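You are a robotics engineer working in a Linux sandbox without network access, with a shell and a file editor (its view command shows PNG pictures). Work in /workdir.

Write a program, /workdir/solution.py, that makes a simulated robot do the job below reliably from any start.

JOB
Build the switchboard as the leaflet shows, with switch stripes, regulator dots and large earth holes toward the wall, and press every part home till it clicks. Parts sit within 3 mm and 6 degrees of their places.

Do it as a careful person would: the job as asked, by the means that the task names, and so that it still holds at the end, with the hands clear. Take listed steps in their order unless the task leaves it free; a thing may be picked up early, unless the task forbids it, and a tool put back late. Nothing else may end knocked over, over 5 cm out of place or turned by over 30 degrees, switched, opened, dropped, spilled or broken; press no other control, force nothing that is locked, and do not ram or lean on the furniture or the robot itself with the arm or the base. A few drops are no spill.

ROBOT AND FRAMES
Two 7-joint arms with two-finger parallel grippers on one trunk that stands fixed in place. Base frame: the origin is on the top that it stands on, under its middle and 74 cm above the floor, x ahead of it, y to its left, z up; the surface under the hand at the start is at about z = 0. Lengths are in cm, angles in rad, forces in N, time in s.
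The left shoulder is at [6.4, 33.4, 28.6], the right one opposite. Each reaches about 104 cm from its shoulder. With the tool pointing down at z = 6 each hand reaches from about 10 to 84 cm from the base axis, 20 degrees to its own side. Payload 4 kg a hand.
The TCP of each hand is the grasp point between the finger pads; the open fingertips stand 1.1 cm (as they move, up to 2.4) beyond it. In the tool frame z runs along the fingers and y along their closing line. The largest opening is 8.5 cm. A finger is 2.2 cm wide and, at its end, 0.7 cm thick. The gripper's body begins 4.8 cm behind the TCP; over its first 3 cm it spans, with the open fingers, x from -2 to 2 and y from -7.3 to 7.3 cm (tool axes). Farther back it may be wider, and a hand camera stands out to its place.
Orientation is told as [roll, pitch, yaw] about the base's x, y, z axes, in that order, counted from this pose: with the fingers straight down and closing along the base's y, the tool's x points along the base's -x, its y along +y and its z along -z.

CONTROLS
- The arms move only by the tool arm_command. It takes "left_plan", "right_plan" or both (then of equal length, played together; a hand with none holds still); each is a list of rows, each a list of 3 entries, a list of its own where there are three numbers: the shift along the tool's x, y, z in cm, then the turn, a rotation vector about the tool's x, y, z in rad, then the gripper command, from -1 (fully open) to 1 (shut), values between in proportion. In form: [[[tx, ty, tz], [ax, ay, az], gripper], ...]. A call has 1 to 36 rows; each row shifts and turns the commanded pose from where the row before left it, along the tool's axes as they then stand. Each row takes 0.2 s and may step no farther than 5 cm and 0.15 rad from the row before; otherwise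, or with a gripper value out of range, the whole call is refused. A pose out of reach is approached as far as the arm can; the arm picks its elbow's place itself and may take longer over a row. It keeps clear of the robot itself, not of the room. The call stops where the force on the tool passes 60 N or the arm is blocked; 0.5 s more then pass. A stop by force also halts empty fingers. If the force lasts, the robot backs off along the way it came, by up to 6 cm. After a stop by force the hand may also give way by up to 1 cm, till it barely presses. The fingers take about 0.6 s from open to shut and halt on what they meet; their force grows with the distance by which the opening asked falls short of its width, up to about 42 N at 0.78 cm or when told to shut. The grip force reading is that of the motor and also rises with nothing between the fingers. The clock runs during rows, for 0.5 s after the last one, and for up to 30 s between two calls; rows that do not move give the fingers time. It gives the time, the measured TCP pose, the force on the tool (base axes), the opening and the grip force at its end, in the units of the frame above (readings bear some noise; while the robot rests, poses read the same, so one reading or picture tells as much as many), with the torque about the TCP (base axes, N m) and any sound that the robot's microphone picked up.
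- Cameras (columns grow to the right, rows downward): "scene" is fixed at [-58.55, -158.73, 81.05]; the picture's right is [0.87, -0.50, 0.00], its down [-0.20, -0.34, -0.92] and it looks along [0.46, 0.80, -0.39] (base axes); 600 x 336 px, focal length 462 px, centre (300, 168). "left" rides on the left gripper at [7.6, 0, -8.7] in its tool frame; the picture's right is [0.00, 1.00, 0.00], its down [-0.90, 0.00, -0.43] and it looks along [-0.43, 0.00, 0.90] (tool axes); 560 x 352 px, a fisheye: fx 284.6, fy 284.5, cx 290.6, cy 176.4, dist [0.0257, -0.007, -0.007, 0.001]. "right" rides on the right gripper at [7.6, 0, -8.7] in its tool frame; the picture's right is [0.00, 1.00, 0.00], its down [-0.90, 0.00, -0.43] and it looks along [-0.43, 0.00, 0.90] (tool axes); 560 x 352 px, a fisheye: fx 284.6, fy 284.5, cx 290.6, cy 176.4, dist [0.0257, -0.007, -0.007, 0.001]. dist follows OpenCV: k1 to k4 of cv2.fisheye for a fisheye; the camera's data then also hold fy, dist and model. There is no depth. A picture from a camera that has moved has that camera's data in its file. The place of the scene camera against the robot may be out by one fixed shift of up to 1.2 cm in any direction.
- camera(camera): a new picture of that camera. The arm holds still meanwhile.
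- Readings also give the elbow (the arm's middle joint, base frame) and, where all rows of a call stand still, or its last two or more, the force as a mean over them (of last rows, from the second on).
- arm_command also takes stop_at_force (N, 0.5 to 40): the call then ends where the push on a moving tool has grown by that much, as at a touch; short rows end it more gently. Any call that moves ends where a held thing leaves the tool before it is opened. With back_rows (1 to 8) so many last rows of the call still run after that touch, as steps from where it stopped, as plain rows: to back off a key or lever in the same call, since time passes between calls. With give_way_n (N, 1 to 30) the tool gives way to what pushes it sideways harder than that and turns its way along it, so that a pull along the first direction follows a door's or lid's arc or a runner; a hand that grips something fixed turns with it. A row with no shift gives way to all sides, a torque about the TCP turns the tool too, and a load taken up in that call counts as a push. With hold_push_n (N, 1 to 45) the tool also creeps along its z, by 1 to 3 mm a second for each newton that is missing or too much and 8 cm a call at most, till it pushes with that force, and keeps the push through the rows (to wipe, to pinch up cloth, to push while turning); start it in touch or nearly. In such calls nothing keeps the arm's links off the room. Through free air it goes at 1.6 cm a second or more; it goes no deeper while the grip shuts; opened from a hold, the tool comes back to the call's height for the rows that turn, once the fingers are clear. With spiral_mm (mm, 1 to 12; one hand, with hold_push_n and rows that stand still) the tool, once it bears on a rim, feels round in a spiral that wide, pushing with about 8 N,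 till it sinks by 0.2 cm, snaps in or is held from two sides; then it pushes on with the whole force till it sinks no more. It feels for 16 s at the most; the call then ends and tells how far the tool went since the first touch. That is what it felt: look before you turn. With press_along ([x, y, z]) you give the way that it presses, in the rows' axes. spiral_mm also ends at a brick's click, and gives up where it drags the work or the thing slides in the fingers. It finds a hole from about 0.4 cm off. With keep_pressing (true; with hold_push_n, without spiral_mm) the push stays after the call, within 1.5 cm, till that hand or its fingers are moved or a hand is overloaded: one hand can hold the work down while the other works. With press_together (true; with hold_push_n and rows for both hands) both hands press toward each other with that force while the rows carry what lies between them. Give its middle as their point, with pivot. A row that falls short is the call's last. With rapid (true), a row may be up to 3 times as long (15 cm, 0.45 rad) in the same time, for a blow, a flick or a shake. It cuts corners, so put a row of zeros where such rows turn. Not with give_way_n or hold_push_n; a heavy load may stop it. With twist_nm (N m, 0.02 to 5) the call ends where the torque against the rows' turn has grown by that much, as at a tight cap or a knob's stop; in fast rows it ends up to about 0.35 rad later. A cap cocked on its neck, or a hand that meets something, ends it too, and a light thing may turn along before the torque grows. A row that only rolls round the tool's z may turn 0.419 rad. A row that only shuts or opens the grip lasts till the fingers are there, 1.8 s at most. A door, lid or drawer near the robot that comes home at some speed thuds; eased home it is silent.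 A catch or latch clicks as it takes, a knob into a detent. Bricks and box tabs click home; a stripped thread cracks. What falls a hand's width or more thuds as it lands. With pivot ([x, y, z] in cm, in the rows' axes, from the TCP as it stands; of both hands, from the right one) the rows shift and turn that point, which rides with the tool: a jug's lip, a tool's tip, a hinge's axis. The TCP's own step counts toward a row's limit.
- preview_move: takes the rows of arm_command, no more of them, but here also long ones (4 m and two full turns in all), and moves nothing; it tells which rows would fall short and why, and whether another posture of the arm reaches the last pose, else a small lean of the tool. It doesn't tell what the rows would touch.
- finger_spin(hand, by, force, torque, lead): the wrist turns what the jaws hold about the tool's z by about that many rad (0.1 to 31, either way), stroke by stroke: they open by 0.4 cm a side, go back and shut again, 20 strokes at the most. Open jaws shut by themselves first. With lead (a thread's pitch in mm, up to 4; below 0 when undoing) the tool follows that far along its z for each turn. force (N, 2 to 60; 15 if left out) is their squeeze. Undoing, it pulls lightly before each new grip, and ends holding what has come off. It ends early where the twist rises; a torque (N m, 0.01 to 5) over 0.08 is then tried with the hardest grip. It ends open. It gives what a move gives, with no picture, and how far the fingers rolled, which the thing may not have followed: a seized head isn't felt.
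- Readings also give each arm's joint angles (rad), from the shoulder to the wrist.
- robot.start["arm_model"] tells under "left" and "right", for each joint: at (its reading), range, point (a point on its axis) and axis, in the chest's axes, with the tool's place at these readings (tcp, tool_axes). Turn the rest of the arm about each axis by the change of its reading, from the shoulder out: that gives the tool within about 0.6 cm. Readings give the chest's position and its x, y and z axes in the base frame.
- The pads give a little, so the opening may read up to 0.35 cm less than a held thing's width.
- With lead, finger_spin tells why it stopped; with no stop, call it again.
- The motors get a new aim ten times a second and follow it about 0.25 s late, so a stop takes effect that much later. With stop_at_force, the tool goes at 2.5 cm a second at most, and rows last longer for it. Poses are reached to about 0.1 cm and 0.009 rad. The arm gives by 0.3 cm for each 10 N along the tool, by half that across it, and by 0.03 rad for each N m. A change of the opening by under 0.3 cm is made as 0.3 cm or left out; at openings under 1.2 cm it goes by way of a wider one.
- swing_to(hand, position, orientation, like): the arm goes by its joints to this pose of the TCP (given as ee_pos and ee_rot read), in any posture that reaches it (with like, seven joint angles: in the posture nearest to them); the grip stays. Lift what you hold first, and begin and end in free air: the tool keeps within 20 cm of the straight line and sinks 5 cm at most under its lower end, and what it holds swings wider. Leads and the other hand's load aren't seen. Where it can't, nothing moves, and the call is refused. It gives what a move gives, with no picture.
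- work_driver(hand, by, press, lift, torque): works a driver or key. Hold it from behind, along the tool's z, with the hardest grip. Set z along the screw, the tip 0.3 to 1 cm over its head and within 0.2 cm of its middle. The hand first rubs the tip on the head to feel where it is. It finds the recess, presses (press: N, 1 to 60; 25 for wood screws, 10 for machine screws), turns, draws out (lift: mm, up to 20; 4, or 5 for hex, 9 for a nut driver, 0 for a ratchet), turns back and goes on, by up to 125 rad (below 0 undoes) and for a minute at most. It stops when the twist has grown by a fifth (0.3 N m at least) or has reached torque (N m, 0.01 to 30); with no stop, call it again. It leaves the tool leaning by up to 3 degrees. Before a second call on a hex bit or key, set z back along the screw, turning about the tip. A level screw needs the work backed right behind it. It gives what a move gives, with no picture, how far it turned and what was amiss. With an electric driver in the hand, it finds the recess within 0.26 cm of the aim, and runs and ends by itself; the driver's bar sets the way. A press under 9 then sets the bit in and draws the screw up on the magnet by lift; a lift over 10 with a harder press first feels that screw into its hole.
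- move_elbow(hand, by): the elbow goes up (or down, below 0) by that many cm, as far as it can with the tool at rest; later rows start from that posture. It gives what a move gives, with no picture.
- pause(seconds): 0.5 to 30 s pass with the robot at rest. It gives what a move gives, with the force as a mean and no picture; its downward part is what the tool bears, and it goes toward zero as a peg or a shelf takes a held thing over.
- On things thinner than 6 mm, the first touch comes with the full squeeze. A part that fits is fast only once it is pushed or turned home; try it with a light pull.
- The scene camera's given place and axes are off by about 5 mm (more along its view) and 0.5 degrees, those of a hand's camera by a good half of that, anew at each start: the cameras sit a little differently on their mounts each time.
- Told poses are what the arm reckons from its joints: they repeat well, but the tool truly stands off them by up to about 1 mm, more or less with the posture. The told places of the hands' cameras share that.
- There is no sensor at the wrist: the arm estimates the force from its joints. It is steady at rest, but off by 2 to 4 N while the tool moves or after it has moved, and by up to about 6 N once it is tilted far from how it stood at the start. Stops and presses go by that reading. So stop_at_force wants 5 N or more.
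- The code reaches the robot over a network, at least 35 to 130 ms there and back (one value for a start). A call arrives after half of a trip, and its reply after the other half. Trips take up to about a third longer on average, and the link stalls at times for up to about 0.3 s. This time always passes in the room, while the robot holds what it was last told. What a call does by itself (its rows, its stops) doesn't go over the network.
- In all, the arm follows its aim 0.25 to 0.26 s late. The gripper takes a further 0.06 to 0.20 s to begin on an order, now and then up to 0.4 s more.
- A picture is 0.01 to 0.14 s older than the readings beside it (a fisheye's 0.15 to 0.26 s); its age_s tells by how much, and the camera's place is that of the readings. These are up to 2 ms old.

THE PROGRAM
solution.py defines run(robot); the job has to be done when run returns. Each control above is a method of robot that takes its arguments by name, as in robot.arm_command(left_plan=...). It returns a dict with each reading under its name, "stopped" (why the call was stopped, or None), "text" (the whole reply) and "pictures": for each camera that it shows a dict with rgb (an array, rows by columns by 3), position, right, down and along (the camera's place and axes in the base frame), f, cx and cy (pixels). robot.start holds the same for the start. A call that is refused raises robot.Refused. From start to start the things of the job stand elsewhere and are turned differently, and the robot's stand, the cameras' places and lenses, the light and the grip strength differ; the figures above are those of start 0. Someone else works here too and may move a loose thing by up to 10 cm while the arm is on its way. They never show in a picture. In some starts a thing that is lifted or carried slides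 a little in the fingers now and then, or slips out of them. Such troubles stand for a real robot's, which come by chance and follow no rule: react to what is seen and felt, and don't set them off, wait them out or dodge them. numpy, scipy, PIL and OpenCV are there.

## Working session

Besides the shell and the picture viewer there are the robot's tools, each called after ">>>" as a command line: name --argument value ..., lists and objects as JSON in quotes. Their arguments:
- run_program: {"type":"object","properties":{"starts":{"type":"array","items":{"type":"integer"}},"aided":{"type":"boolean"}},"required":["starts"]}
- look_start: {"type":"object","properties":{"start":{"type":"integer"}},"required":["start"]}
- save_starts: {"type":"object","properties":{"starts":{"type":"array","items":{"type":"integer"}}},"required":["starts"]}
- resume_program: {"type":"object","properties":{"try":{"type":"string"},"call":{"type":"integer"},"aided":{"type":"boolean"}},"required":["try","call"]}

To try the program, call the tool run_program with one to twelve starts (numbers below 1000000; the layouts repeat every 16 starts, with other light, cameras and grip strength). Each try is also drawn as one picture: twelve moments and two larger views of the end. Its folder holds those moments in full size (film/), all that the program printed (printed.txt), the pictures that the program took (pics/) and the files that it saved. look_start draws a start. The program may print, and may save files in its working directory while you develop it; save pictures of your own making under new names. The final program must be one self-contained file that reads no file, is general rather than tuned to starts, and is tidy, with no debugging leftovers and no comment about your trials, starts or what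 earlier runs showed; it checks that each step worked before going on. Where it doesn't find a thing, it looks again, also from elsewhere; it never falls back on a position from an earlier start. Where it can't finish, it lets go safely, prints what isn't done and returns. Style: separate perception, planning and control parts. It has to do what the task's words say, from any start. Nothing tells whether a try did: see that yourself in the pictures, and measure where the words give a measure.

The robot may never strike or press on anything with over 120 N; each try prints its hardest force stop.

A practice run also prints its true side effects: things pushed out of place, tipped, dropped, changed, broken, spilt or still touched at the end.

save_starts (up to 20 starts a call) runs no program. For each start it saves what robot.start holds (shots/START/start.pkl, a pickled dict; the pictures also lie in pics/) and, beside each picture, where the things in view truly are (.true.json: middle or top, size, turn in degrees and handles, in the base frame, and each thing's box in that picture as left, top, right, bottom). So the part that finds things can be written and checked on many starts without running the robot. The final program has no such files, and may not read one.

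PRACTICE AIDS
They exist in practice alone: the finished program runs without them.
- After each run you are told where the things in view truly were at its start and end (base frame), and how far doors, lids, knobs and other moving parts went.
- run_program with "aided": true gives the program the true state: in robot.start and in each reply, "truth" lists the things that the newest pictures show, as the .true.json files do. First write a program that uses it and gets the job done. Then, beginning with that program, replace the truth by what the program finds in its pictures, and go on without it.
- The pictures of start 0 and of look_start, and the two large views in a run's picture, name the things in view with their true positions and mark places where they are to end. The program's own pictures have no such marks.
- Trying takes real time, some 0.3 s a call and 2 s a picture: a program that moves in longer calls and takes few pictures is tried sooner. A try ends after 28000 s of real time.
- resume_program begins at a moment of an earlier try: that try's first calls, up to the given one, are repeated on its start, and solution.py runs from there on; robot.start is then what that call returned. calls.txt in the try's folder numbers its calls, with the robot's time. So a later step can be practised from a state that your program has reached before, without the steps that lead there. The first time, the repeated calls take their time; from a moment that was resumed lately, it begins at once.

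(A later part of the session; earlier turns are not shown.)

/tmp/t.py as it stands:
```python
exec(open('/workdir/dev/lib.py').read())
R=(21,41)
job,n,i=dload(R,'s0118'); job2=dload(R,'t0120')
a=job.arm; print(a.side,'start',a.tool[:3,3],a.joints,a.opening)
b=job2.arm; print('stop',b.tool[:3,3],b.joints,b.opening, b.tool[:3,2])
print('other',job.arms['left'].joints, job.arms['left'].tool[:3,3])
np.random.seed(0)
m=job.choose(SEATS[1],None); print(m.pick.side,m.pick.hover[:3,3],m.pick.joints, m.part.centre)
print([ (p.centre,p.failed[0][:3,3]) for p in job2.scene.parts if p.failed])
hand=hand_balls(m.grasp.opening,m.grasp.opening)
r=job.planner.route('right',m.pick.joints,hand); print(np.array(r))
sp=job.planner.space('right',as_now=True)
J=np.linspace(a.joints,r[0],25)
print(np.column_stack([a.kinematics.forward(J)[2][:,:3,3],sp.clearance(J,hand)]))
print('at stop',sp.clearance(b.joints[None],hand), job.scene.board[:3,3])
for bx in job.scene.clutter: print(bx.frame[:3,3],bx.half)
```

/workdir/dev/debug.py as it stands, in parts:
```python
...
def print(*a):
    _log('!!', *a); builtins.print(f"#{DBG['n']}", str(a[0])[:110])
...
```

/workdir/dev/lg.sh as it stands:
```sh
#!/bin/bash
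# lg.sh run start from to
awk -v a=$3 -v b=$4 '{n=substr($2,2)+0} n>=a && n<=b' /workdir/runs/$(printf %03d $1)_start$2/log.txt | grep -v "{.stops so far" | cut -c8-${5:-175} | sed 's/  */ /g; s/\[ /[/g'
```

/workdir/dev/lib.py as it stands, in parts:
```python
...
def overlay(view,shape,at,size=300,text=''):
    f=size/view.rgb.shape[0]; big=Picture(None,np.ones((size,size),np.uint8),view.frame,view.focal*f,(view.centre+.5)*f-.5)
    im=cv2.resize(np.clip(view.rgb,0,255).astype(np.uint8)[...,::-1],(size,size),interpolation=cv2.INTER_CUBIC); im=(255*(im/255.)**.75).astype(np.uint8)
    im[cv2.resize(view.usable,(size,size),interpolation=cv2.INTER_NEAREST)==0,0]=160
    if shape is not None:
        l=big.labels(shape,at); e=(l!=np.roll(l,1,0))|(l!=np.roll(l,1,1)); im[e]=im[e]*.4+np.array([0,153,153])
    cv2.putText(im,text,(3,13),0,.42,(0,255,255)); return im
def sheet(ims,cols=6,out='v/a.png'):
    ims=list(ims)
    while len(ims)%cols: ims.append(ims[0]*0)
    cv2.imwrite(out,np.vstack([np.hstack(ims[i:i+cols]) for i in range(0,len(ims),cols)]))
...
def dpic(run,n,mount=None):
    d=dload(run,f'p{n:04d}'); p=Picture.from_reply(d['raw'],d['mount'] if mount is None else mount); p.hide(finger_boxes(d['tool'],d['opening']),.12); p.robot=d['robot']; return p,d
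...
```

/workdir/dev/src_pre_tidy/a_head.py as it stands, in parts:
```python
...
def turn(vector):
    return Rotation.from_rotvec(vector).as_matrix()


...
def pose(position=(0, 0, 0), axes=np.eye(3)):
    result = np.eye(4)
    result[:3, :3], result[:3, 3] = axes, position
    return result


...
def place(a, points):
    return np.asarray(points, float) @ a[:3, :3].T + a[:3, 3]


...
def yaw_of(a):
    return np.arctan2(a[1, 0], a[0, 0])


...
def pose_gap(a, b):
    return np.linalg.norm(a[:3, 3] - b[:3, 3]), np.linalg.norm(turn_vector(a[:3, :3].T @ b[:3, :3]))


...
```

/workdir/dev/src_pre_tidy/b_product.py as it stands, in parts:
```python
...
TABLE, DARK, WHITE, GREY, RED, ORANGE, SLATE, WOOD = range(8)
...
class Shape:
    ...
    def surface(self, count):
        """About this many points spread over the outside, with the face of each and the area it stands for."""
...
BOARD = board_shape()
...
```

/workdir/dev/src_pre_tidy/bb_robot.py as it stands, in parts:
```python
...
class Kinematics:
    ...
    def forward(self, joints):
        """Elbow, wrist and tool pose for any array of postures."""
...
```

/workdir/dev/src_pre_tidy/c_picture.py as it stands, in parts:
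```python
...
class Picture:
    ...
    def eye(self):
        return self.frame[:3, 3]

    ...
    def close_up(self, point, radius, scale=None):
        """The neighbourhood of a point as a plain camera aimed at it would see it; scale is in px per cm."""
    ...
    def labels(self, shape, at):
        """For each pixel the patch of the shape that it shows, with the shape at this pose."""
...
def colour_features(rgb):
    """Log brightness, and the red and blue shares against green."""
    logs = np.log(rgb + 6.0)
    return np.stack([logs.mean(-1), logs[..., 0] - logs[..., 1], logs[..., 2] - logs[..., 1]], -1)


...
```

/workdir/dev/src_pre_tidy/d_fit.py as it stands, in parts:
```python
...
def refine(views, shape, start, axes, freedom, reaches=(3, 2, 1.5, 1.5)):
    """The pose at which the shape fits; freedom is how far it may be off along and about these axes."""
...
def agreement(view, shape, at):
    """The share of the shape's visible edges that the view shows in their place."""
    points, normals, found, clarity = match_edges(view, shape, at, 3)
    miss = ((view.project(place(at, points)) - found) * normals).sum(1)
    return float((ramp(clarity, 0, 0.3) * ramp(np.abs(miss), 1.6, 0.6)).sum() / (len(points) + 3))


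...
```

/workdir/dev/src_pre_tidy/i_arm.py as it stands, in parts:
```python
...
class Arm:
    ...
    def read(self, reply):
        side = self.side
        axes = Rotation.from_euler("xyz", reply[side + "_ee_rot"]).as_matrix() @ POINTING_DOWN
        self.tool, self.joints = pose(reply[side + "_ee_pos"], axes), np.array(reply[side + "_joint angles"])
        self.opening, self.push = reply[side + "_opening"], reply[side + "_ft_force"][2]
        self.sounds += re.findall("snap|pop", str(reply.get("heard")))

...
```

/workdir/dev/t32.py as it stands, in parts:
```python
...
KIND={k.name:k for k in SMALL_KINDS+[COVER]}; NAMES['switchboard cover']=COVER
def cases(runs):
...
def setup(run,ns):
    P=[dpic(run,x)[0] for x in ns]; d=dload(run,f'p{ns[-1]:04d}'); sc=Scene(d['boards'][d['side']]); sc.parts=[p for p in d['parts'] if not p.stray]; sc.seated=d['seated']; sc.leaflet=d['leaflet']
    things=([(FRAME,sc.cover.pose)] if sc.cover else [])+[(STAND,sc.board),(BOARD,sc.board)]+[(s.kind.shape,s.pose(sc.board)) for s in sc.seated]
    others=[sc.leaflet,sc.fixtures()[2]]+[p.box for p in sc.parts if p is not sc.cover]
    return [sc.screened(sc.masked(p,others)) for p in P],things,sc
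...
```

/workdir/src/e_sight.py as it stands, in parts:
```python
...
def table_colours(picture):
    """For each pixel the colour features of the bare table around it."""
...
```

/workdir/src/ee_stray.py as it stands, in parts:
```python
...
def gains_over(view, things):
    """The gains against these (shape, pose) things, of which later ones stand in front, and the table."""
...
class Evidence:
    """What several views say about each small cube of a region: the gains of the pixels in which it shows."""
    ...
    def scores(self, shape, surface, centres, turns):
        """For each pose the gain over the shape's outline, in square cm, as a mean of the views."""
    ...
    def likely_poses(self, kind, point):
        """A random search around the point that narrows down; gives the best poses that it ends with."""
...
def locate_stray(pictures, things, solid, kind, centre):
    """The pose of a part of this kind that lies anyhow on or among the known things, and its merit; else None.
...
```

```bash
cd /workdir; cat >> /tmp/t.py <<'EOF'
print('----')
for f in np.arange(0.2,1.01,0.1):
    J=a.joints+(b.joints-a.joints)/f; T=a.kinematics.forward(J)[2]; print(round(f,1),J,T[:3,3],np.array(pose_gap(T,m.pick.hover)))
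p,d=dpic(R,126); print(d['tool'][:3,3]); print(d['robot'][4:][:20][15], d['robot'][-5]); print('planned elbow',a.kinematics.forward(m.pick.joints)[0])
print(a.kinematics.limits)
EOF
python /tmp/t.py | sed -n '/----/,$p'; grep -h "REFUSED" runs/0{19,21}_*/log.txt | sed 's/.*REFUSED//' | cut -c1-120 | sort | uniq -c | sort -rn | head -40; grep -l "swing_to {'stopped" runs/*/log.txt; grep -h "swing_to {" runs/*/log.txt | grep -v "held thing left" | cut -c1-200 | head
```

```text
----
0.2 [-0.71  1.56 -1.62  2.95  4.   -1.9  -4.09] [  9.92 -55.76   7.22] [64.14  1.53]
0.3 [-0.3   1.15 -1.09  2.6   2.68 -0.97 -2.13] [ -4.51 -19.37  31.68] [44.96  1.59]
0.4 [-0.1   0.95 -0.83  2.42  2.01 -0.5  -1.14] [11.32  0.39 15.28] [15.89  0.78]
0.5 [ 0.02  0.83 -0.67  2.32  1.62 -0.22 -0.56] [25.75  0.7   6.34] [6.78 0.3 ]
0.6 [ 0.1   0.75 -0.57  2.25  1.35 -0.03 -0.16] [34.56 -2.83  3.83] [14.75  0.35]
0.7 [ 0.16  0.69 -0.5   2.2   1.16  0.1   0.12] [39.5  -6.24  3.79] [20.36  0.53]
0.8 [ 0.2   0.65 -0.44  2.16  1.02  0.2   0.33] [42.22 -8.87  4.55] [23.84  0.67]
0.9 [ 0.24  0.61 -0.4   2.13  0.91  0.28  0.49] [ 43.7  -10.79   5.5 ] [26.02  0.76]
1.0 [ 0.26  0.59 -0.36  2.1   0.82  0.34  0.62] [ 44.48 -12.18   6.42] [27.4   0.82]
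[24.72  6.79  9.71]
[ 5.52 30.58 70.59  5.4 ] [ 20.6  -18.68  65.38   5.4 ]
planned elbow [ 26.62 -18.83  62.44]
[[-3.05 -2.2  -3.05  0.03 -3.05 -2.04 -3.05]
 [ 3.05  2.2   3.05  2.53  3.05  2.04  3.05]]
      2  swing_to it found no way there; nothing moved [1.23 0.63 0.   1.82 1.43 0.48 1.31]
      2  swing_to it found no way there; nothing moved [-0.83  0.63  0.    2.14  1.4  -0.55 -0.17]
      2  swing_to it found no way there; nothing moved [-0.51  0.62 -0.    2.15  1.51 -0.59 -0.11]
      2  swing_to it found no way there; nothing moved [-0.17  0.52  0.    2.09  0.64  0.82  0.7 ]
      2  swing_to it found no way there; nothing moved [-0.07  0.39 -0.    2.2  -2.12 -0.78  0.37]
      2  swing_to it found no way there; nothing moved [ 1.    0.37  0.    2.15 -1.07  0.5  -0.36]
      2  swing_to it found no way there; nothing moved [ 0.7   0.14 -0.    2.37  0.64  0.56  0.04]
      2  swing_to it found no way there; nothing moved [ 0.38  0.59 -0.    2.12  1.77 -0.64 -0.72]
      1  swing_to it found no way there; nothing moved [0.54 0.61 0.41 1.85 0.69 0.47 1.68]
      1  swing_to it found no way there; nothing moved [0.28 0.47 0.16 2.09 0.67 0.46 2.09]
      1  swing_to it found no way there; nothing moved [0.06 0.6  0.   1.91 0.49 0.97 0.63]
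      1  swing_to it found no way there; nothing moved [-1.17  0.81 -0.    2.19  1.78 -1.03 -0.16]
      1  swing_to it found no way there; nothing moved [-1.14  0.74 -0.    2.3   1.74 -0.95 -0.13]
      1  swing_to it found no way there; nothing moved [-0.96  0.39 -0.95  2.15  0.79  0.46 -0.07]
      1  swing_to it found no way there; nothing moved [-0.96  0.39 -0.95  2.15  0.78  0.47 -0.07]
      1  swing_to it found no way there; nothing moved [-0.87  1.08 -0.    1.26 -0.58  1.66  2.66]
      1  swing_to it found no way there; nothing moved [-0.84  0.8  -0.    2.26  0.34 -0.94 -0.03]
      1  swing_to it found no way there; nothing moved [-0.83  0.7  -0.    1.97  1.39 -0.55 -0.69]
      1  swing_to it found no way there; nothing moved [-0.71  0.61 -0.    1.9  -0.43  1.01 -0.56]
      1  swing_to it found no way there; nothing moved [-0.71  0.6  -0.    1.92 -0.43  1.   -0.55]
      1  swing_to it found no way there; nothing moved [-0.65  0.32 -0.45  2.11  0.55  0.32  0.02]
      1  swing_to it found no way there; nothing moved [-0.64  0.66  0.18  2.23  0.84 -0.57  0.88]
      1  swing_to it found no way there; nothing moved [-0.59  0.34  0.01  2.26  1.48  0.05  0.09]
      1  swing_to it found no way there; nothing moved [-0.45  0.54 -0.17  1.96 -0.69  0.38 -2.13]
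      1  swing_to it found no way there; nothing moved [-0.45  0.41  0.05  2.27 -1.68 -0.1  -0.37]
      1  swing_to it found no way there; nothing moved [-0.36 -0.93  0.21  0.94 -0.24  1.74 -0.01]
      1  swing_to it found no way there; nothing moved [-0.33  0.51 -0.01  2.17  1.04  0.26  0.23]
      1  swing_to it found no way there; nothing moved [-0.21  0.8   0.    2.26  1.83 -1.03 -0.09]
      1  swing_to it found no way there; nothing moved [-0.07  0.81  0.    2.21  1.71 -1.02 -0.15]
      1  swing_to it found no way there; nothing moved [-0.01  0.95 -0.    1.65  0.87  1.33 -2.66]
      1  swing_to it found no way there; nothing moved [ 1.51  0.54 -0.    1.85 -0.    0.76 -1.  ]
      1  swing_to it found no way there; nothing moved [ 1.4  -0.05 -0.    1.25 -0.    1.9   0.97]
      1  swing_to it found no way there; nothing moved [ 1.06  0.59 -0.    2.18  0.9  -0.4  -0.46]
      1  swing_to it found no way there; nothing moved [ 1.02  0.87 -0.    1.68  1.63 -0.75 -0.8 ]
      1  swing_to it found no way there; nothing moved [ 0.99  0.23 -0.    2.39  1.45 -0.13 -0.75]
      1  swing_to it found no way there; nothing moved [ 0.96  0.82 -0.    2.14  0.69 -0.86 -0.14]
      1  swing_to it found no way there; nothing moved [ 0.95  0.59 -0.18  2.13 -0.35 -0.34 -1.05]
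      1  swing_to it found no way there; nothing moved [ 0.94  0.23  0.    2.38  1.9  -0.38 -0.69]
      1  swing_to it found no way there; nothing moved [ 0.91  0.64 -0.15  2.25  0.03 -0.72 -1.27]
      1  swing_to it found no way there; nothing moved [ 0.9   0.64 -0.15  2.25  0.05 -0.72 -1.28]
runs/015_start0/log.txt
runs/016_start4/log.txt
runs/017_start10/log.txt
runs/017_start11/log.txt
runs/017_start15/log.txt
runs/017_start6/log.txt
runs/017_start8/log.txt
runs/017_start9/log.txt
runs/018_start19/log.txt
runs/018_start23/log.txt
runs/018_start26/log.txt
runs/019_start28/log.txt
runs/019_start30/log.txt
runs/019_start31/log.txt
runs/019_start32/log.txt
runs/019_start37/log.txt
runs/019_start38/log.txt
runs/021_start41/log.txt
runs/021_start42/log.txt
runs/021_start43/log.txt
runs/021_start46/log.txt
runs/021_start48/log.txt
 539.8 #295   ~ swing_to {'stops so far': '1, the hardest at 60 N'}
 551.0 #302   ~ swing_to {'stops so far': '1, the hardest at 60 N'}
 565.2 #310   ~ swing_to {'stops so far': '1, the hardest at 60 N'}
 567.3 #311   ~ swing_to {'stops so far': '1, the hardest at 60 N'}
 569.5 #312   ~ swing_to {'stops so far': '1, the hardest at 60 N'}
 581.5 #319   ~ swing_to {'stops so far': '1, the hardest at 60 N'}
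 587.6 #320   ~ swing_to {'stops so far': '1, the hardest at 60 N'}
 598.9 #327   ~ swing_to {'stops so far': '1, the hardest at 60 N'}
 601.3 #328   ~ swing_to {'stops so far': '1, the hardest at 60 N'}
 612.5 #335   ~ swing_to {'stops so far': '1, the hardest at 60 N'}
```

```bash
cd /workdir; bash dev/lg.sh 21 46 820 1220 190 | grep -v "view \|feel" | head -70
```

```text
#825 DROP 11 red switch 0.55 [('red swit', [6.9, -3.5, 5.3], 128)]
#825 !! Trying again, since dropped.
#826 === seat 11 red switch
#838 STRAY red switch 4 views at [45.94 -24.76 5.2 ]: None
#850 STRAY red switch 4 views at [73.24 -47.82 -0.01]: None
#879 survey 4 parts; spare {'red switch': -1} clutter []
#939 survey 4 parts; spare {'red switch': -1} clutter []
#951 STRAY red switch 4 views at [45.94 -24.76 5.2 ]: None
#963 STRAY red switch 4 views at [73.27 -47.83 -0.01]: None
#969 STRAY red switch 2 views at [104.85 -42.51 1.2 ]: None
#982 STRAY red switch 4 views at [30.74 36.89 1.2 ]: (array([24.34, 39.94, 2.79]), 'tilt', 133, np.float64(0.31), '| true orange lens d=[12.26 -48.34 -2.09] yaw 151.0 tilt 0')
#987 take r red switch at [24.34 39.94 2.79] up -0.69 tilt -10 w 2.2/3.5 cost 91 doubt 0.0 -> [35.87 2.41] 44 | true orange lens d=[12.26 -48.34 -2.09] yaw 151.0 tilt 0
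#991 !! Trying again, since the fingers did not get the red switch.
#992 === seat 11 red switch
#1004 take r red switch at [24.34 39.94 2.79] up -0.69 tilt -28 w 2.2/3.5 cost 96 doubt 0.0 -> [35.87 2.41] 26 | true orange lens d=[12.26 -48.34 -2.09] yaw 151.0 tilt 0
#1008 ~ arm_command {'stopped': 'stopped in row 2 (right hand): the held thing left the tool; the commanded pose is now the measured one'}
#1009 !! Trying again, since the red switch slipped out of the fingers.
#1010 === seat 11 red switch
#1029 STRAY red switch 4 views at [23.92 37.05 2. ]: (array([24.68, 40.54, 2.26]), 'tilt', 51, np.float64(0.15), '| true torch d=[5.12 -3.64 -0.06] yaw 146.0 tilt 0')
#1029 survey 7 parts; spare {'blank': 1, 'indicator': 1} clutter []
#1039 take r red switch at [24.68 40.54 2.26] up 0.63 tilt -10 w 3.4/4.7 cost 108 doubt 0.0 -> [36.71 -0.73] -2 | true torch d=[5.12 -3.64 -0.06] yaw 146.0 tilt 0
#1043 !! Trying again, since the fingers did not get the red switch.
#1044 === seat 11 red switch
#1044 survey 7 parts; spare {'blank': 1, 'indicator': 1} clutter []
#1062 lose red switch [24.68 40.54 2.26]
#1065 lose indicator [32.53 35.42 1.8 ]
#1076 lose blank [28.39 37.91 1.45]
#1079 STRAY red switch 4 views at [24.68 40.54 2. ]: (array([25.16, 40.15, 2.4 ]), 'tilt', 135, np.float64(0.31), '| true torch d=[4.74 -3.15 -0.2 ] yaw 145.0 tilt 0')
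#1088 take r red switch at [25.16 40.15 2.4 ] up -0.70 tilt 0 w 2.2/3.5 cost 97 doubt 0.0 -> [38.16 0.13] 54 | true torch d=[4.74 -3.15 -0.2 ] yaw 145.0 tilt 0
#1092 !! Trying again, since the fingers did not get the red switch.
#1093 === seat 11 red switch
#1111 lose red switch [25.16 40.15 2.4 ]
#1124 STRAY red switch 4 views at [25.16 40.15 2. ]: (array([25.5 , 40.3 , 2.51]), 'tilt', 133, np.float64(0.32), '| true torch d=[4.7 -3.3 -0.31] yaw 143.0 tilt 0')
#1130 take r red switch at [25.5 40.3 2.51] up -0.68 tilt 0 w 2.2/3.5 cost 97 doubt 0.0 -> [38.16 0.13] 52 | true torch d=[4.7 -3.3 -0.31] yaw 143.0 tilt 0
#1134 !! Trying again, since the fingers did not get the red switch.
#1135 === seat 11 red switch
#1139 take r red switch at [25.5 40.3 2.51] up -0.68 tilt 0 w 2.2/3.5 cost 137 doubt 0.0 -> [38.16 0.13] 52 | true torch d=[5.5 -2.4 -0.31] yaw 150.0 tilt 36
#1143 !! Trying again, since the fingers did not get the red switch.
#1144 === seat 11 red switch
#1171 take l red switch at [25.5 40.3 2.51] up -0.68 tilt 0 w 3.4/4.7 cost 150 doubt 0.0 -> [38.38 17.93] 15 | true orange lens d=[11.1 -48.7 -1.81] yaw 151.0 tilt 0
#1173 push 12.2 z 4.75
#1174 push 18.2 z 4.94
#1176 !! Trying again, since the fingers did not get the red switch.
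#1177 === seat 11 red switch
#1181 take l red switch at [25.5 40.3 2.51] up -0.68 tilt 0 w 3.4/4.7 cost 190 doubt 0.0 -> [38.38 17.93] 15 | true orange lens d=[11.1 -48.7 -1.81] yaw 151.0 tilt 0
#1185 !! Trying again, since the fingers did not get the red switch.
#1186 === seat 11 red switch
#1204 STRAY red switch 4 views at [25.5 40.3 2.51]: (array([28.35, 38.46, 2.49]), 'tilt', 129, np.float64(0.37), '| true torch d=[3.65 -3.76 -0.29] yaw 133.0 tilt 36')
#1212 take r red switch at [28.35 38.46 2.49] up -0.64 tilt 10 w 2.2/3.5 cost 106 doubt 0.0 -> [28.26 12.85] 59 | true torch d=[3.65 -3.76 -0.29] yaw 133.0 tilt 36
#1216 !! Stopped, since the fingers did not get the red switch.
#1220 !! Not fitted: red switch, outlet, lens, regulator grip, cover
#1220 cpu 336
```

View /workdir/runs/021_start46/film.png

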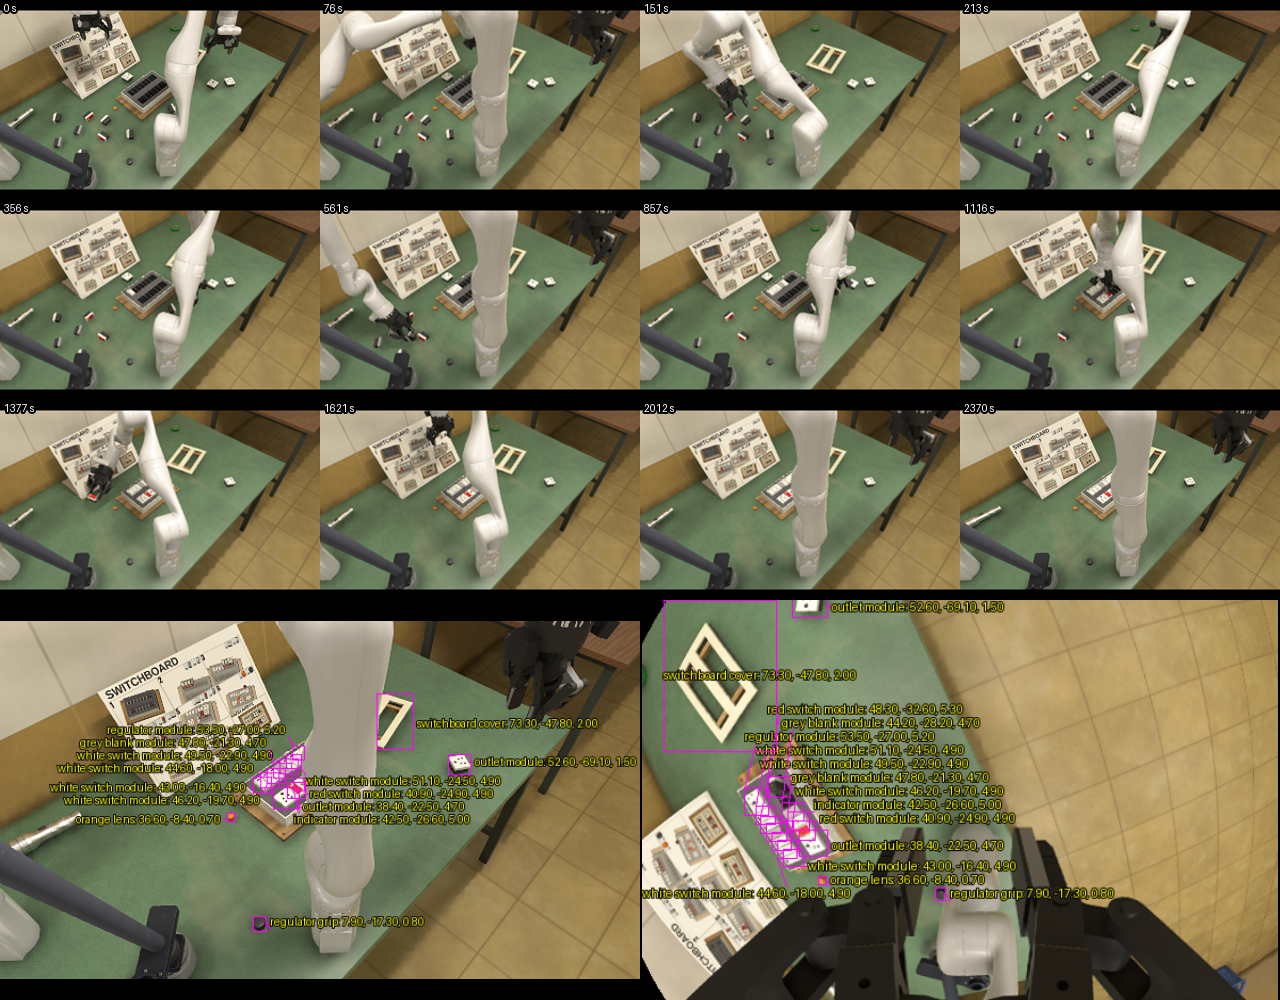

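```bash
cd /workdir; cat dev/t32.py; cat dev/t33.py; ls runs/021_start46/p08[2-4]*.pkl
```

```text
exec(open('/workdir/dev/lib.py').read())
KIND={k.name:k for k in SMALL_KINDS+[COVER]}; NAMES['switchboard cover']=COVER
def cases(runs):
    out=[]
    for run in runs:
        seen=set()
        for l in open(rdir(run)+'/log.txt'):
            m=re.search(r'#(\d+) +STRAY (.*) (\d) views at \[(.*?)\]',l)
            if not m: continue
            n,k,c=int(m[1]),KIND[m[2]],np.array(m[4].split(),float)
            ns=[x for x in (int(f[-8:-4]) for f in sorted(glob.glob(rdir(run)+'/p*.pkl'))) if x<=n][-int(m[3]):]
            D=[dload(run,f'p{x:04d}') for x in ns]; d=D[-1]; board=d['boards'][d['side']]
            T={tuple(t['centre']):t for e in D for t in e['truth'] if NAMES.get(t['name']) is k and apart(t['centre'],c)<19}.values()
            T=[t for t in T if not any(np.linalg.norm(t['centre']-p.centre)<.8 for p in d['parts'] if not p.stray) and not any(np.linalg.norm(t['centre']-place(s.pose(board),s.kind.shape.centre))<.4 for s in d['seated'])]
            key=(k.name,tuple(np.round(T[0]['centre'])) if T else (tuple(np.round(c/10)),len(d['seated'])))
            if key in seen: continue
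            seen.add(key); out.append((run,ns,k.name,c,T[:1]))
    return out
def setup(run,ns):
    P=[dpic(run,x)[0] for x in ns]; d=dload(run,f'p{ns[-1]:04d}'); sc=Scene(d['boards'][d['side']]); sc.parts=[p for p in d['parts'] if not p.stray]; sc.seated=d['seated']; sc.leaflet=d['leaflet']
    things=([(FRAME,sc.cover.pose)] if sc.cover else [])+[(STAND,sc.board),(BOARD,sc.board)]+[(s.kind.shape,s.pose(sc.board)) for s in sc.seated]
    others=[sc.leaflet,sc.fixtures()[2]]+[p.box for p in sc.parts if p is not sc.cover]
    return [sc.screened(sc.masked(p,others)) for p in P],things,sc
if __name__=='__main__':
    LEAST_MERIT=0
    if not os.path.exists('/tmp/cases.pkl'): pickle.dump(cases([(18,s) for s in range(16,28)]+[(19,s) for s in range(28,40)]),open('/tmp/cases.pkl','wb'))
    C=pickle.load(open('/tmp/cases.pkl','rb')); a=sys.argv[1]
    for i in (range(int(a),len(C),2) if len(sys.argv)==2 else map(int,sys.argv[2:])):
        run,ns,name,c,T=C[i]; k=KIND[name]; V,things,sc=setup(run,ns); t0=time.time(); r=locate_stray(V,things,sc.solid,k,c)
        s=f'{i} {run[1]}#{ns[-1]} {name[:6]} {time.time()-t0:.0f}s '
        if T:
            t=T[0]; s+=f"true z{t['centre'][2]} t{t['tilt']} "
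            if r: e=np.linalg.norm(place(r[0],k.shape.centre)-t['centre']); dt=np.degrees(np.arccos(r[0][2,2]))-t['tilt']; s+=f'e{e:.2f} dt{dt:.0f} m{r[1]:.2f}'+(' BAD' if e>.35 or abs(dt)>12 else ' ok')
            else: s+='MISS'
        else: s+=f'PHANTOM {r[1]:.2f} {place(r[0],k.shape.centre)}' if r else 'none ok'
        print(s,flush=True)
__name__='x'; exec(open('/workdir/dev/t32.py').read())
C=pickle.load(open('/tmp/cases.pkl','rb')); ims=[]
for i in map(int,sys.argv[1:]):
    run,ns,name,c,T=C[i]; k=KIND[name]; V,things,sc=setup(run,ns); tc=np.array(T[0]['centre'])
    views=[p.close_up(c,24,8) for p in V]; G=[gains_over(v,things) for v in views]
    print(i,'true',place(inverse(sc.ground),tc),'peaks',[(p-tc).round(1).tolist() for p in Evidence(views,G,sc.solid,c,20,.5).peaks(k.shape,5)])
    r=locate_stray(V,things,sc.solid,k,c)
    for p in V[:4]: ims.append(overlay(p.close_up(tc,5),r and k.shape,r and r[0],200,str(i)))
    for p in V[:3]:
        v=p.close_up(tc,5); g=gains_over(v,things); rows=np.isin(np.arange(len(LOOKS))//2,k.shape.materials[1:])
        ims.append(cv2.cvtColor(cv2.resize(np.clip(128+16*g[...,rows].max(-1),0,255).astype(np.uint8),(200,200)),cv2.COLOR_GRAY2BGR))
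sheet(ims,7)
runs/021_start46/p0825.pkl
runs/021_start46/p0829.pkl
runs/021_start46/p0832.pkl
runs/021_start46/p0835.pkl
runs/021_start46/p0838.pkl
runs/021_start46/p0841.pkl
runs/021_start46/p0844.pkl
runs/021_start46/p0847.pkl
```

```bash
cd /workdir; cat > /tmp/t.py <<'EOF'
__name__='x'; exec(open('/workdir/dev/t32.py').read())
C=pickle.load(open('/tmp/cases.pkl','rb')); n0=len(C) if len(C)<100 else 0
if not os.path.exists('/tmp/cases_old.pkl'): pickle.dump(C,open('/tmp/cases_old.pkl','wb'))
C=pickle.load(open('/tmp/cases_old.pkl','rb')); n0=len(C)
C+=cases([(21,s) for s in range(40,52)]); pickle.dump(C,open('/tmp/cases.pkl','wb'))
for i,c in enumerate(C):
    if i>=n0: print(i,c[0][1],c[1][-1],c[2][:6],'T' if c[4] else '-',end=' | ')
EOF
python /tmp/t.py
```

```text
44 40 602 regula T | 45 40 644 outlet T | 46 40 1047 lens T | 47 40 1112 cover T | 48 41 548 red sw T | 49 41 610 indica T | 50 41 849 outlet T | 51 41 1003 cover T | 52 42 206 white  T | 53 42 883 outlet T | 54 42 1076 cover T | 55 43 576 red sw T | 56 43 912 cover T | 57 44 114 white  T | 58 44 395 white  T | 59 44 793 outlet T | 60 44 960 cover T | 61 45 263 blank T | 62 45 655 indica T | 63 45 1057 cover T | 64 46 118 white  T | 65 46 213 white  T | 66 46 464 white  T | 67 46 838 red sw T | 68 46 850 red sw - | 69 46 969 red sw - | 70 46 982 red sw - | 71 46 1029 red sw - | 72 47 250 white  T | 73 47 351 blank T | 74 47 677 indica T | 75 47 912 lens T | 76 47 987 cover T | 77 49 884 lens - | 78 49 896 lens - | 79 49 1018 lens - | 80 49 1036 lens - | 81 50 544 outlet T | 82 50 886 lens - | 83 50 1035 cover T | 84 51 845 regula - | 85 51 998 cover T | 
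```

```bash
cd /workdir; timeout 500 python dev/t33.py 67 2>&1 | tail; grep -h "DROP" runs/021_*/log.txt | cut -c8-140
```

```text
67 true [ 7.2  -3.89  5.3 ] peaks [[2.6, 7.8, 1.0], [-22.4, 23.8, 5.4], [-17.9, -12.2, 5.4], [17.1, -5.7, 6.0], [-2.9, 14.8, -0.0]]
#167 DROP 1 white switch 0.67 [('white sw', [18.2, 8.7, 1.5], 175)]
#387 DROP 4 white switch 0.82 [('white sw', [32.7, -8.2, 1.1], 86)]
#589 DROP 6 regulator 0.19 [('regulato', [7.1, 3.7, 5.3], 0)]
#631 DROP 7 outlet 0.06 [('outlet m', [-6.5, -4.1, 5.7], 27)]
#727 DROP 8 red switch 0.61 [('red swit', [2.7, -23.6, 1.5], 175)]
#1034 DROP 13 lens 0.06 [('orange l', [-0.9, -3.9, 6.9], 0)]
#1099 DROP 15 cover 0.59 [('switchbo', [21.5, 0.8, 3.3], 12)]
#535 DROP 8 red switch 0.19 [('red swit', [-3.5, -3.6, 6.3], 7)]
#597 DROP 9 indicator 0.47 [('indicato', [2.2, -3.6, 6.3], 86)]
#698 DROP 10 blank 0.65 [('grey bla', [-18.4, 5.4, 1.5], 180)]
#836 DROP 12 outlet 0.81 [('outlet m', [22.8, 7.5, 2.6], 132)]
#990 DROP 15 cover 0.66 [('switchbo', [19.7, 1.6, 3.7], 15)]
#193 DROP 2 white switch 0.29 [('white sw', [-6.5, -2.8, 5.2], 81)]
#1012 DROP 14 regulator grip 0.73 [('regulato', [-9.2, -15.3, 0.8], 0)]
#1063 DROP 15 cover 0.57 [('switchbo', [19.6, -1.3, 3.7], 15)]
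#167 DROP 1 white switch 0.3 [('white sw', [-26.1, 4.9, 1.1], 86)]
#563 DROP 8 red switch 0.15 [('red swit', [-3.9, -4.0, 6.4], 30)]
#899 DROP 15 cover 0.0 [('switchbo', [4.7, 0.5, 6.6], 2)]
#101 DROP 0 white switch 0.95 [('white sw', [19.8, 0.2, 3.8], 175)]
#382 DROP 4 white switch 0.04 [('white sw', [1.4, 3.8, 6.3], 3)]
#780 DROP 12 outlet 0.46 [('outlet m', [10.2, -1.0, 7.4], 86)]
#947 DROP 15 cover 0.76 [('switchbo', [7.1, 0.3, 6.5], 2)]
#250 DROP 3 blank 0.36 [('grey bla', [-0.8, -6.6, 6.7], 180)]
#497 DROP 7 outlet 0.64 [('outlet m', [17.3, 5.7, 2.2], 86)]
#642 DROP 9 indicator 0.36 [('indicato', [7.4, -3.7, 5.2], 73)]
#946 DROP 13 lens 0.39 [('orange l', [-2.1, -14.5, 0.7], 0)]
#1044 DROP 15 cover 0.91 [('switchbo', [14.6, 14.4, 3.2], 20)]
#105 DROP 0 white switch 0.93 [('white sw', [37.8, -0.4, 1.7], 0)]
#200 DROP 1 white switch 0.23 [('white sw', [-6.0, 4.3, 6.2], 5)]
#451 DROP 5 white switch 0.96 [('white sw', [35.2, 3.0, 3.4], 86)]
#672 DROP 9 indicator 0.39 [('indicato', [-6.8, -20.4, 1.1], 86)]
#825 DROP 11 red switch 0.55 [('red swit', [6.9, -3.5, 5.3], 128)]
#105 DROP 0 white switch 0.52 [('white sw', [3.6, 16.8, 1.1], 86)]
#237 DROP 2 white switch 0.59 [('white sw', [-6.7, -3.4, 5.0], 82)]
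#338 DROP 3 blank 0.24 [('grey bla', [0.7, 3.6, 6.2], 86)]
#664 DROP 9 indicator 0.03 [('indicato', [-0.8, -3.2, 6.5], 11)]
#742 DROP 10 blank 0.49 []
#899 DROP 13 lens 0.06 [('orange l', [-0.9, -3.4, 6.9], 0)]
#974 DROP 15 cover 0.94 [('switchbo', [19.1, 2.7, 4.4], 19)]
#106 DROP 0 white switch 0.27 []
#245 DROP 3 blank 0.36 []
#484 DROP 7 outlet 0.64 [('outlet m', [21.2, 13.4, 2.2], 86)]
#634 DROP 9 indicator 0.36 []
#871 DROP 13 lens 0.39 []
#394 DROP 6 regulator 0.65 [('regulato', [19.6, -2.2, 2.1], 142)]
#531 DROP 7 outlet 0.84 [('outlet m', [39.2, 6.5, 3.2], 69)]
#873 DROP 13 lens 0.86 []
#1022 DROP 15 cover 0.19 [('switchbo', [12.3, 0.6, 5.3], 16)]
#198 DROP 2 white switch 0.68 [('white sw', [16.6, -4.6, 2.2], 92)]
#551 DROP 8 red switch 0.4 [('red swit', [8.8, -17.4, 1.1], 86)]
#832 DROP 14 regulator grip 0.35 []
#985 DROP 15 cover 0.85 [('switchbo', [6.2, -0.1, 6.0], 5)]
```

View /workdir/v/a.png

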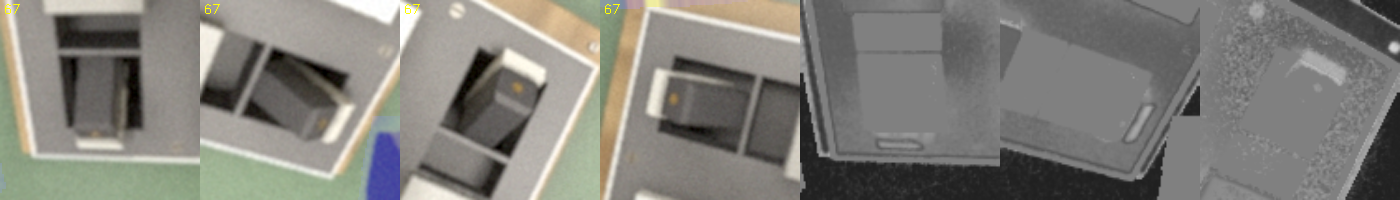

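```bash
cd /workdir; cat > /tmp/t.py <<'EOF'
__name__='x'; exec(open('/workdir/dev/t32.py').read())
C=pickle.load(open('/tmp/cases.pkl','rb')); ims=[]
run,ns,name,c,T=C[67]; k=KIND[name]; V,things,sc=setup(run,ns); tc=np.array(T[0]['centre'])
LEAST_MERIT=0
Evidence.peaks=lambda s,shape,n:[place(sc.board,[6.9,-3.75,0])]
for rep in range(3):
    r=locate_stray(V,things,sc.solid,k,c)
    if r:
        close=[p.close_up(tc,6) for p in V]
        print(place(r[0],k.shape.centre)-tc,np.degrees(np.arccos(r[0][2,2])),r[1],[round(agreement(v,k.shape,r[0]),2) for v in close])
    for p in V[:4]: ims.append(overlay(p.close_up(tc,5),r and k.shape,r and r[0],250,''))
sheet(ims,4)
EOF
timeout 500 python /tmp/t.py
```

```text
(no output)
```

View /workdir/v/a.png

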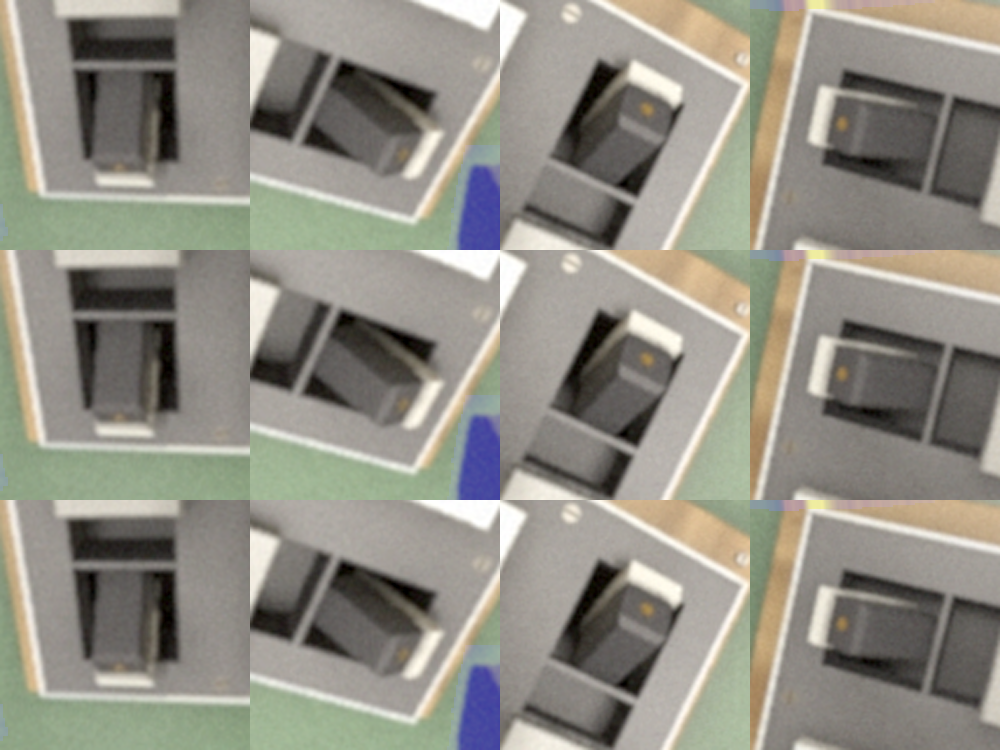

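```bash
cd /workdir; cat > /tmp/t.py <<'EOF'
__name__='x'; exec(open('/workdir/dev/t32.py').read())
C=pickle.load(open('/tmp/cases.pkl','rb')); ims=[]
run,ns,name,c,T=C[67]; k=KIND[name]; V,things,sc=setup(run,ns); tc=np.array(T[0]['centre']); shape=k.shape
close=[p.close_up(tc,6) for p in V]
best=[]
for yaw in np.arange(0,360,90):
  for ax in (X,-X):
    R=turn(Z*(yaw_of(sc.board)+np.radians(yaw)))@turn(ax*np.radians(128))
    at=refine(close,shape,pose(tc,R)@pose(-shape.centre),np.eye(3),np.repeat([0.15,0.07],3),(4,3,2,1.5))
    best.append((np.mean([agreement(v,shape,at) for v in close]),at))
f,at=max(best,key=lambda b:b[0]); print(f,[round(agreement(v,shape,at),2) for v in close])
views=[p.close_up(c,24,8) for p in V]; G=[gains_over(v,things) for v in views]
ev=Evidence(views,G,sc.solid,tc,6,0.2); surf=shape.surface(4000)
g=ev.scores(shape,surf,place(at,shape.centre)[None],at[None,:3,:3])[0]; print('gain',g,4*g/(len(surf[0])*surf[2]))
for v in close: ims.append(overlay(v,shape,at,250))
for v,p in zip(views,V):
    cf=colour_features(v.rgb)-table_colours(v)
    L=v.labels(shape,at); Bl=v.labels(BOARD,sc.board)
    print('slate',np.median(cf[(Bl>0)&(BOARD.materials[Bl]==SLATE)],0),'slot',np.median(cf[(Bl>0)&(BOARD.materials[Bl]==DARK)],0),'white',np.percentile(cf[(L>0)&(shape.materials[L]==WHITE)],80,0),'dark',np.median(cf[(L>0)&(shape.materials[L]==DARK)],0))
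for cand in ev.likely_poses(k,tc)[:2]:
    print(place(cand,shape.centre)-tc, cand[2,2], ev.scores(shape,surf,place(cand,shape.centre)[None],cand[None,:3,:3])[0])
for v in close: ims.append(overlay(v,shape,cand,250))
sheet(ims,4)
EOF
timeout 500 python /tmp/t.py
```

```text
0.5917490637752122 [0.58, 0.64, 0.58, 0.57]
gain -12.701670545092744 -0.8909348256779581
slate [-0.01  0.18  0.2 ] slot [0.63 0.16 0.19] white [0.42 0.21 0.17] dark [-0.51  0.19  0.2 ]
slate [0.03 0.17 0.19] slot [0.53 0.16 0.18] white [0.46 0.21 0.17] dark [-0.64  0.2   0.19]
slate [0.06 0.16 0.18] slot [0.59 0.14 0.18] white [0.54 0.17 0.14] dark [-0.71  0.15  0.16]
slate [0.02 0.18 0.21] slot [0.55 0.17 0.19] white [0.71 0.19 0.2 ] dark [-0.44  0.2   0.23]
[-0.95  1.54 -1.62] 0.06592395594470307 0.0
[-0.78  0.93 -1.06] -0.9658446365595585 -4.870059024330742
```

View /workdir/v/a.png

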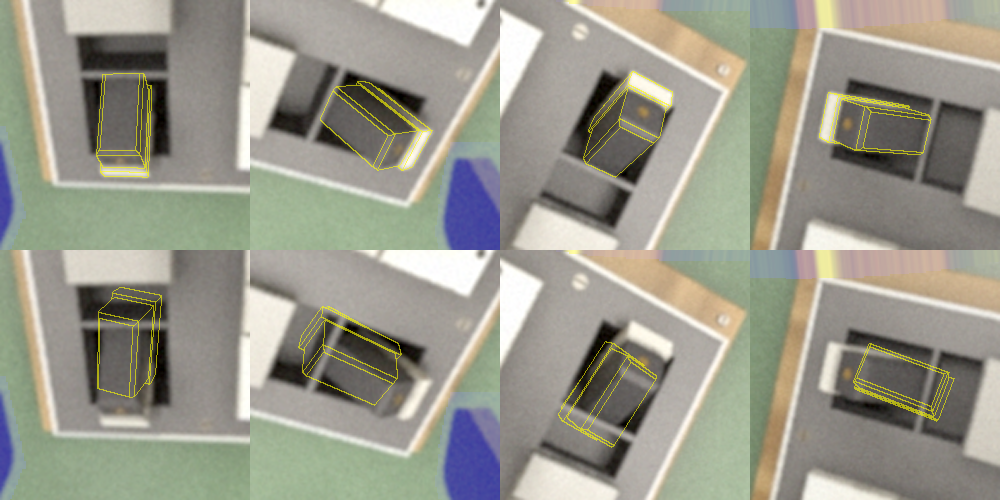

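```bash
cd /workdir; bash dev/lg.sh 21 49 484 560 190 | grep -v "view \|feel" | head -22; echo; bash dev/lg.sh 21 45 770 830 190 | head -24; echo;  bash dev/lg.sh 21 46 555 575 190; bash dev/lg.sh 21 51 845 865 190
```

```text
#484 DROP 7 outlet 0.64 [('outlet m', [21.2, 13.4, 2.2], 86)]
#484 !! Trying again, since dropped.
#485 === seat 7 outlet
#493 take r outlet at [53.51 -11.42 1.53] up 1.00 tilt 0 w 4.5/5.8 cost 45 doubt 77.8 -> [22.41 1.11] 0 | true outlet modu d=[-0.01 0.02 -0.03] yaw 148.0 tilt 0
#497 ~ arm_command {'stopped': 'stopped in row 2 (right hand): the held thing left the tool; the commanded pose is now the measured one'}
#498 !! Trying again, since the outlet slipped out of the fingers.
#499 === seat 7 outlet
#508 take r outlet at [55.03 -13.91 1.58] up 1.00 tilt 0 w 4.5/5.8 cost 52 doubt 61.1 -> [38.77 -45.29] 0 | true outlet modu d=[-0.03 0.01 -0.08] yaw 103.0 tilt 0
#510 !! Trying again, since the fingers met something at the outlet.
#511 === seat 7 outlet
#514 lose outlet [55.03 -13.91 1.58]
#518 take r outlet at [52.2 -9.22 1.51] up 1.00 tilt 0 w 4.5/5.8 cost 15 doubt 78.1 -> seat 0 | true outlet modu d=[0.1 0.02 -0.01] yaw 104.0 tilt 0
#526 hold fit 0.84 d [-0. -0.03 0.07] rot [-0.1 0.8 0.1] | true outlet modu d=[-0.06 0.01 -0.05] yaw -45.0 tilt 0
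#535 ~ arm_command {'heard': 'snap'}
#539 seated True | true outlet modu d=[0.06 -0.05 0.05] yaw -45.0 tilt 0
#539 === seat 8 red switch
#542 !! Trying again, since there is no clear way for the arm.
#543 === seat 8 red switch
#549 take l red switch at [12.99 -8.7 1.12] up 0.07 tilt -35 w 4.5/5.8 cost 96 doubt 47.1 -> [15.51 -8.92] 51 | true red switch d=[0.01 -0.1 -0.02] yaw 45.0 tilt 86
#558 hold fit 0.85 d [0.05 0.08 -0.04] rot [-0.1 -0. 0.2] | true red switch d=[-0.02 -0.13 0.04] yaw 30.0 tilt 0

#777 view r [-37. 5. 23.] 5
#786 view r [-33. 1. 23.] 5
#795 view r [-37. 4. 23.] 5
#804 view r [-37. 4. 23.] 5
#813 view r [-42. 6. 23.] 5
#813 !! Trying again, since the red switch cannot be made out.
#814 === seat 11 red switch
#824 view r [-43. -7. 21.] 5
#830 take r red switch at [9.65 0.37 1.06] up 0.07 tilt 45 w 4.5/5.8 cost 87 doubt 33.7 -> [25.29 -4.49] -41 | true red switch d=[-0.05 -0.07 0.04] yaw -118.0 tilt 86

#556 seated True | true regulator m d=[0.03 -0.03 0.05] yaw -45.0 tilt 0
#556 === seat 7 outlet
#561 take r outlet at [57.68 -13.21 1.56] up 1.00 tilt 0 w 4.5/5.8 cost 8 doubt 64.4 -> seat 0 | true outlet modu d=[0.02 0.11 -0.06] yaw -129.0 tilt 0
#562 feel 10 STOP left [0.09 -0.06 0.82] push 3.9
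#563 !! Trying again, since the fingers met something at the outlet.
#564 === seat 7 outlet
#567 lose outlet [57.68 -13.21 1.56]
#571 take r outlet at [54.67 -8.63 1.5 ] up 1.00 tilt 0 w 4.5/5.8 cost 11 doubt 66.2 -> seat 0 | true outlet modu d=[-0.07 0.03 -0. ] yaw -127.0 tilt 0
#845 view r [11. 2. 25.] 1
#845 STRAY regulator grip 4 views at [58. -24.24 2. ]: (array([43.61, -7.04, 1.5 ]), 'tilt', 89, np.float64(1.04), '| true regulator g d=[-0.01 -0.06 -0.1 ] yaw 137.0 tilt 90
#850 take r regulator grip at [43.61 -7.04 1.5 ] up 0.03 tilt 20 w 2.6/3.9 cost 123 doubt 0.0 -> [34.34 -4.54] 23 | true regulator g d=[-0.01 -0.06 -0.1 ] yaw 137.0 tilt 90
#854 !! Trying again, since the fingers did not get the regulator grip.
#855 === seat 14 regulator grip
#864 view r [-9. 7. 20.] 2
```

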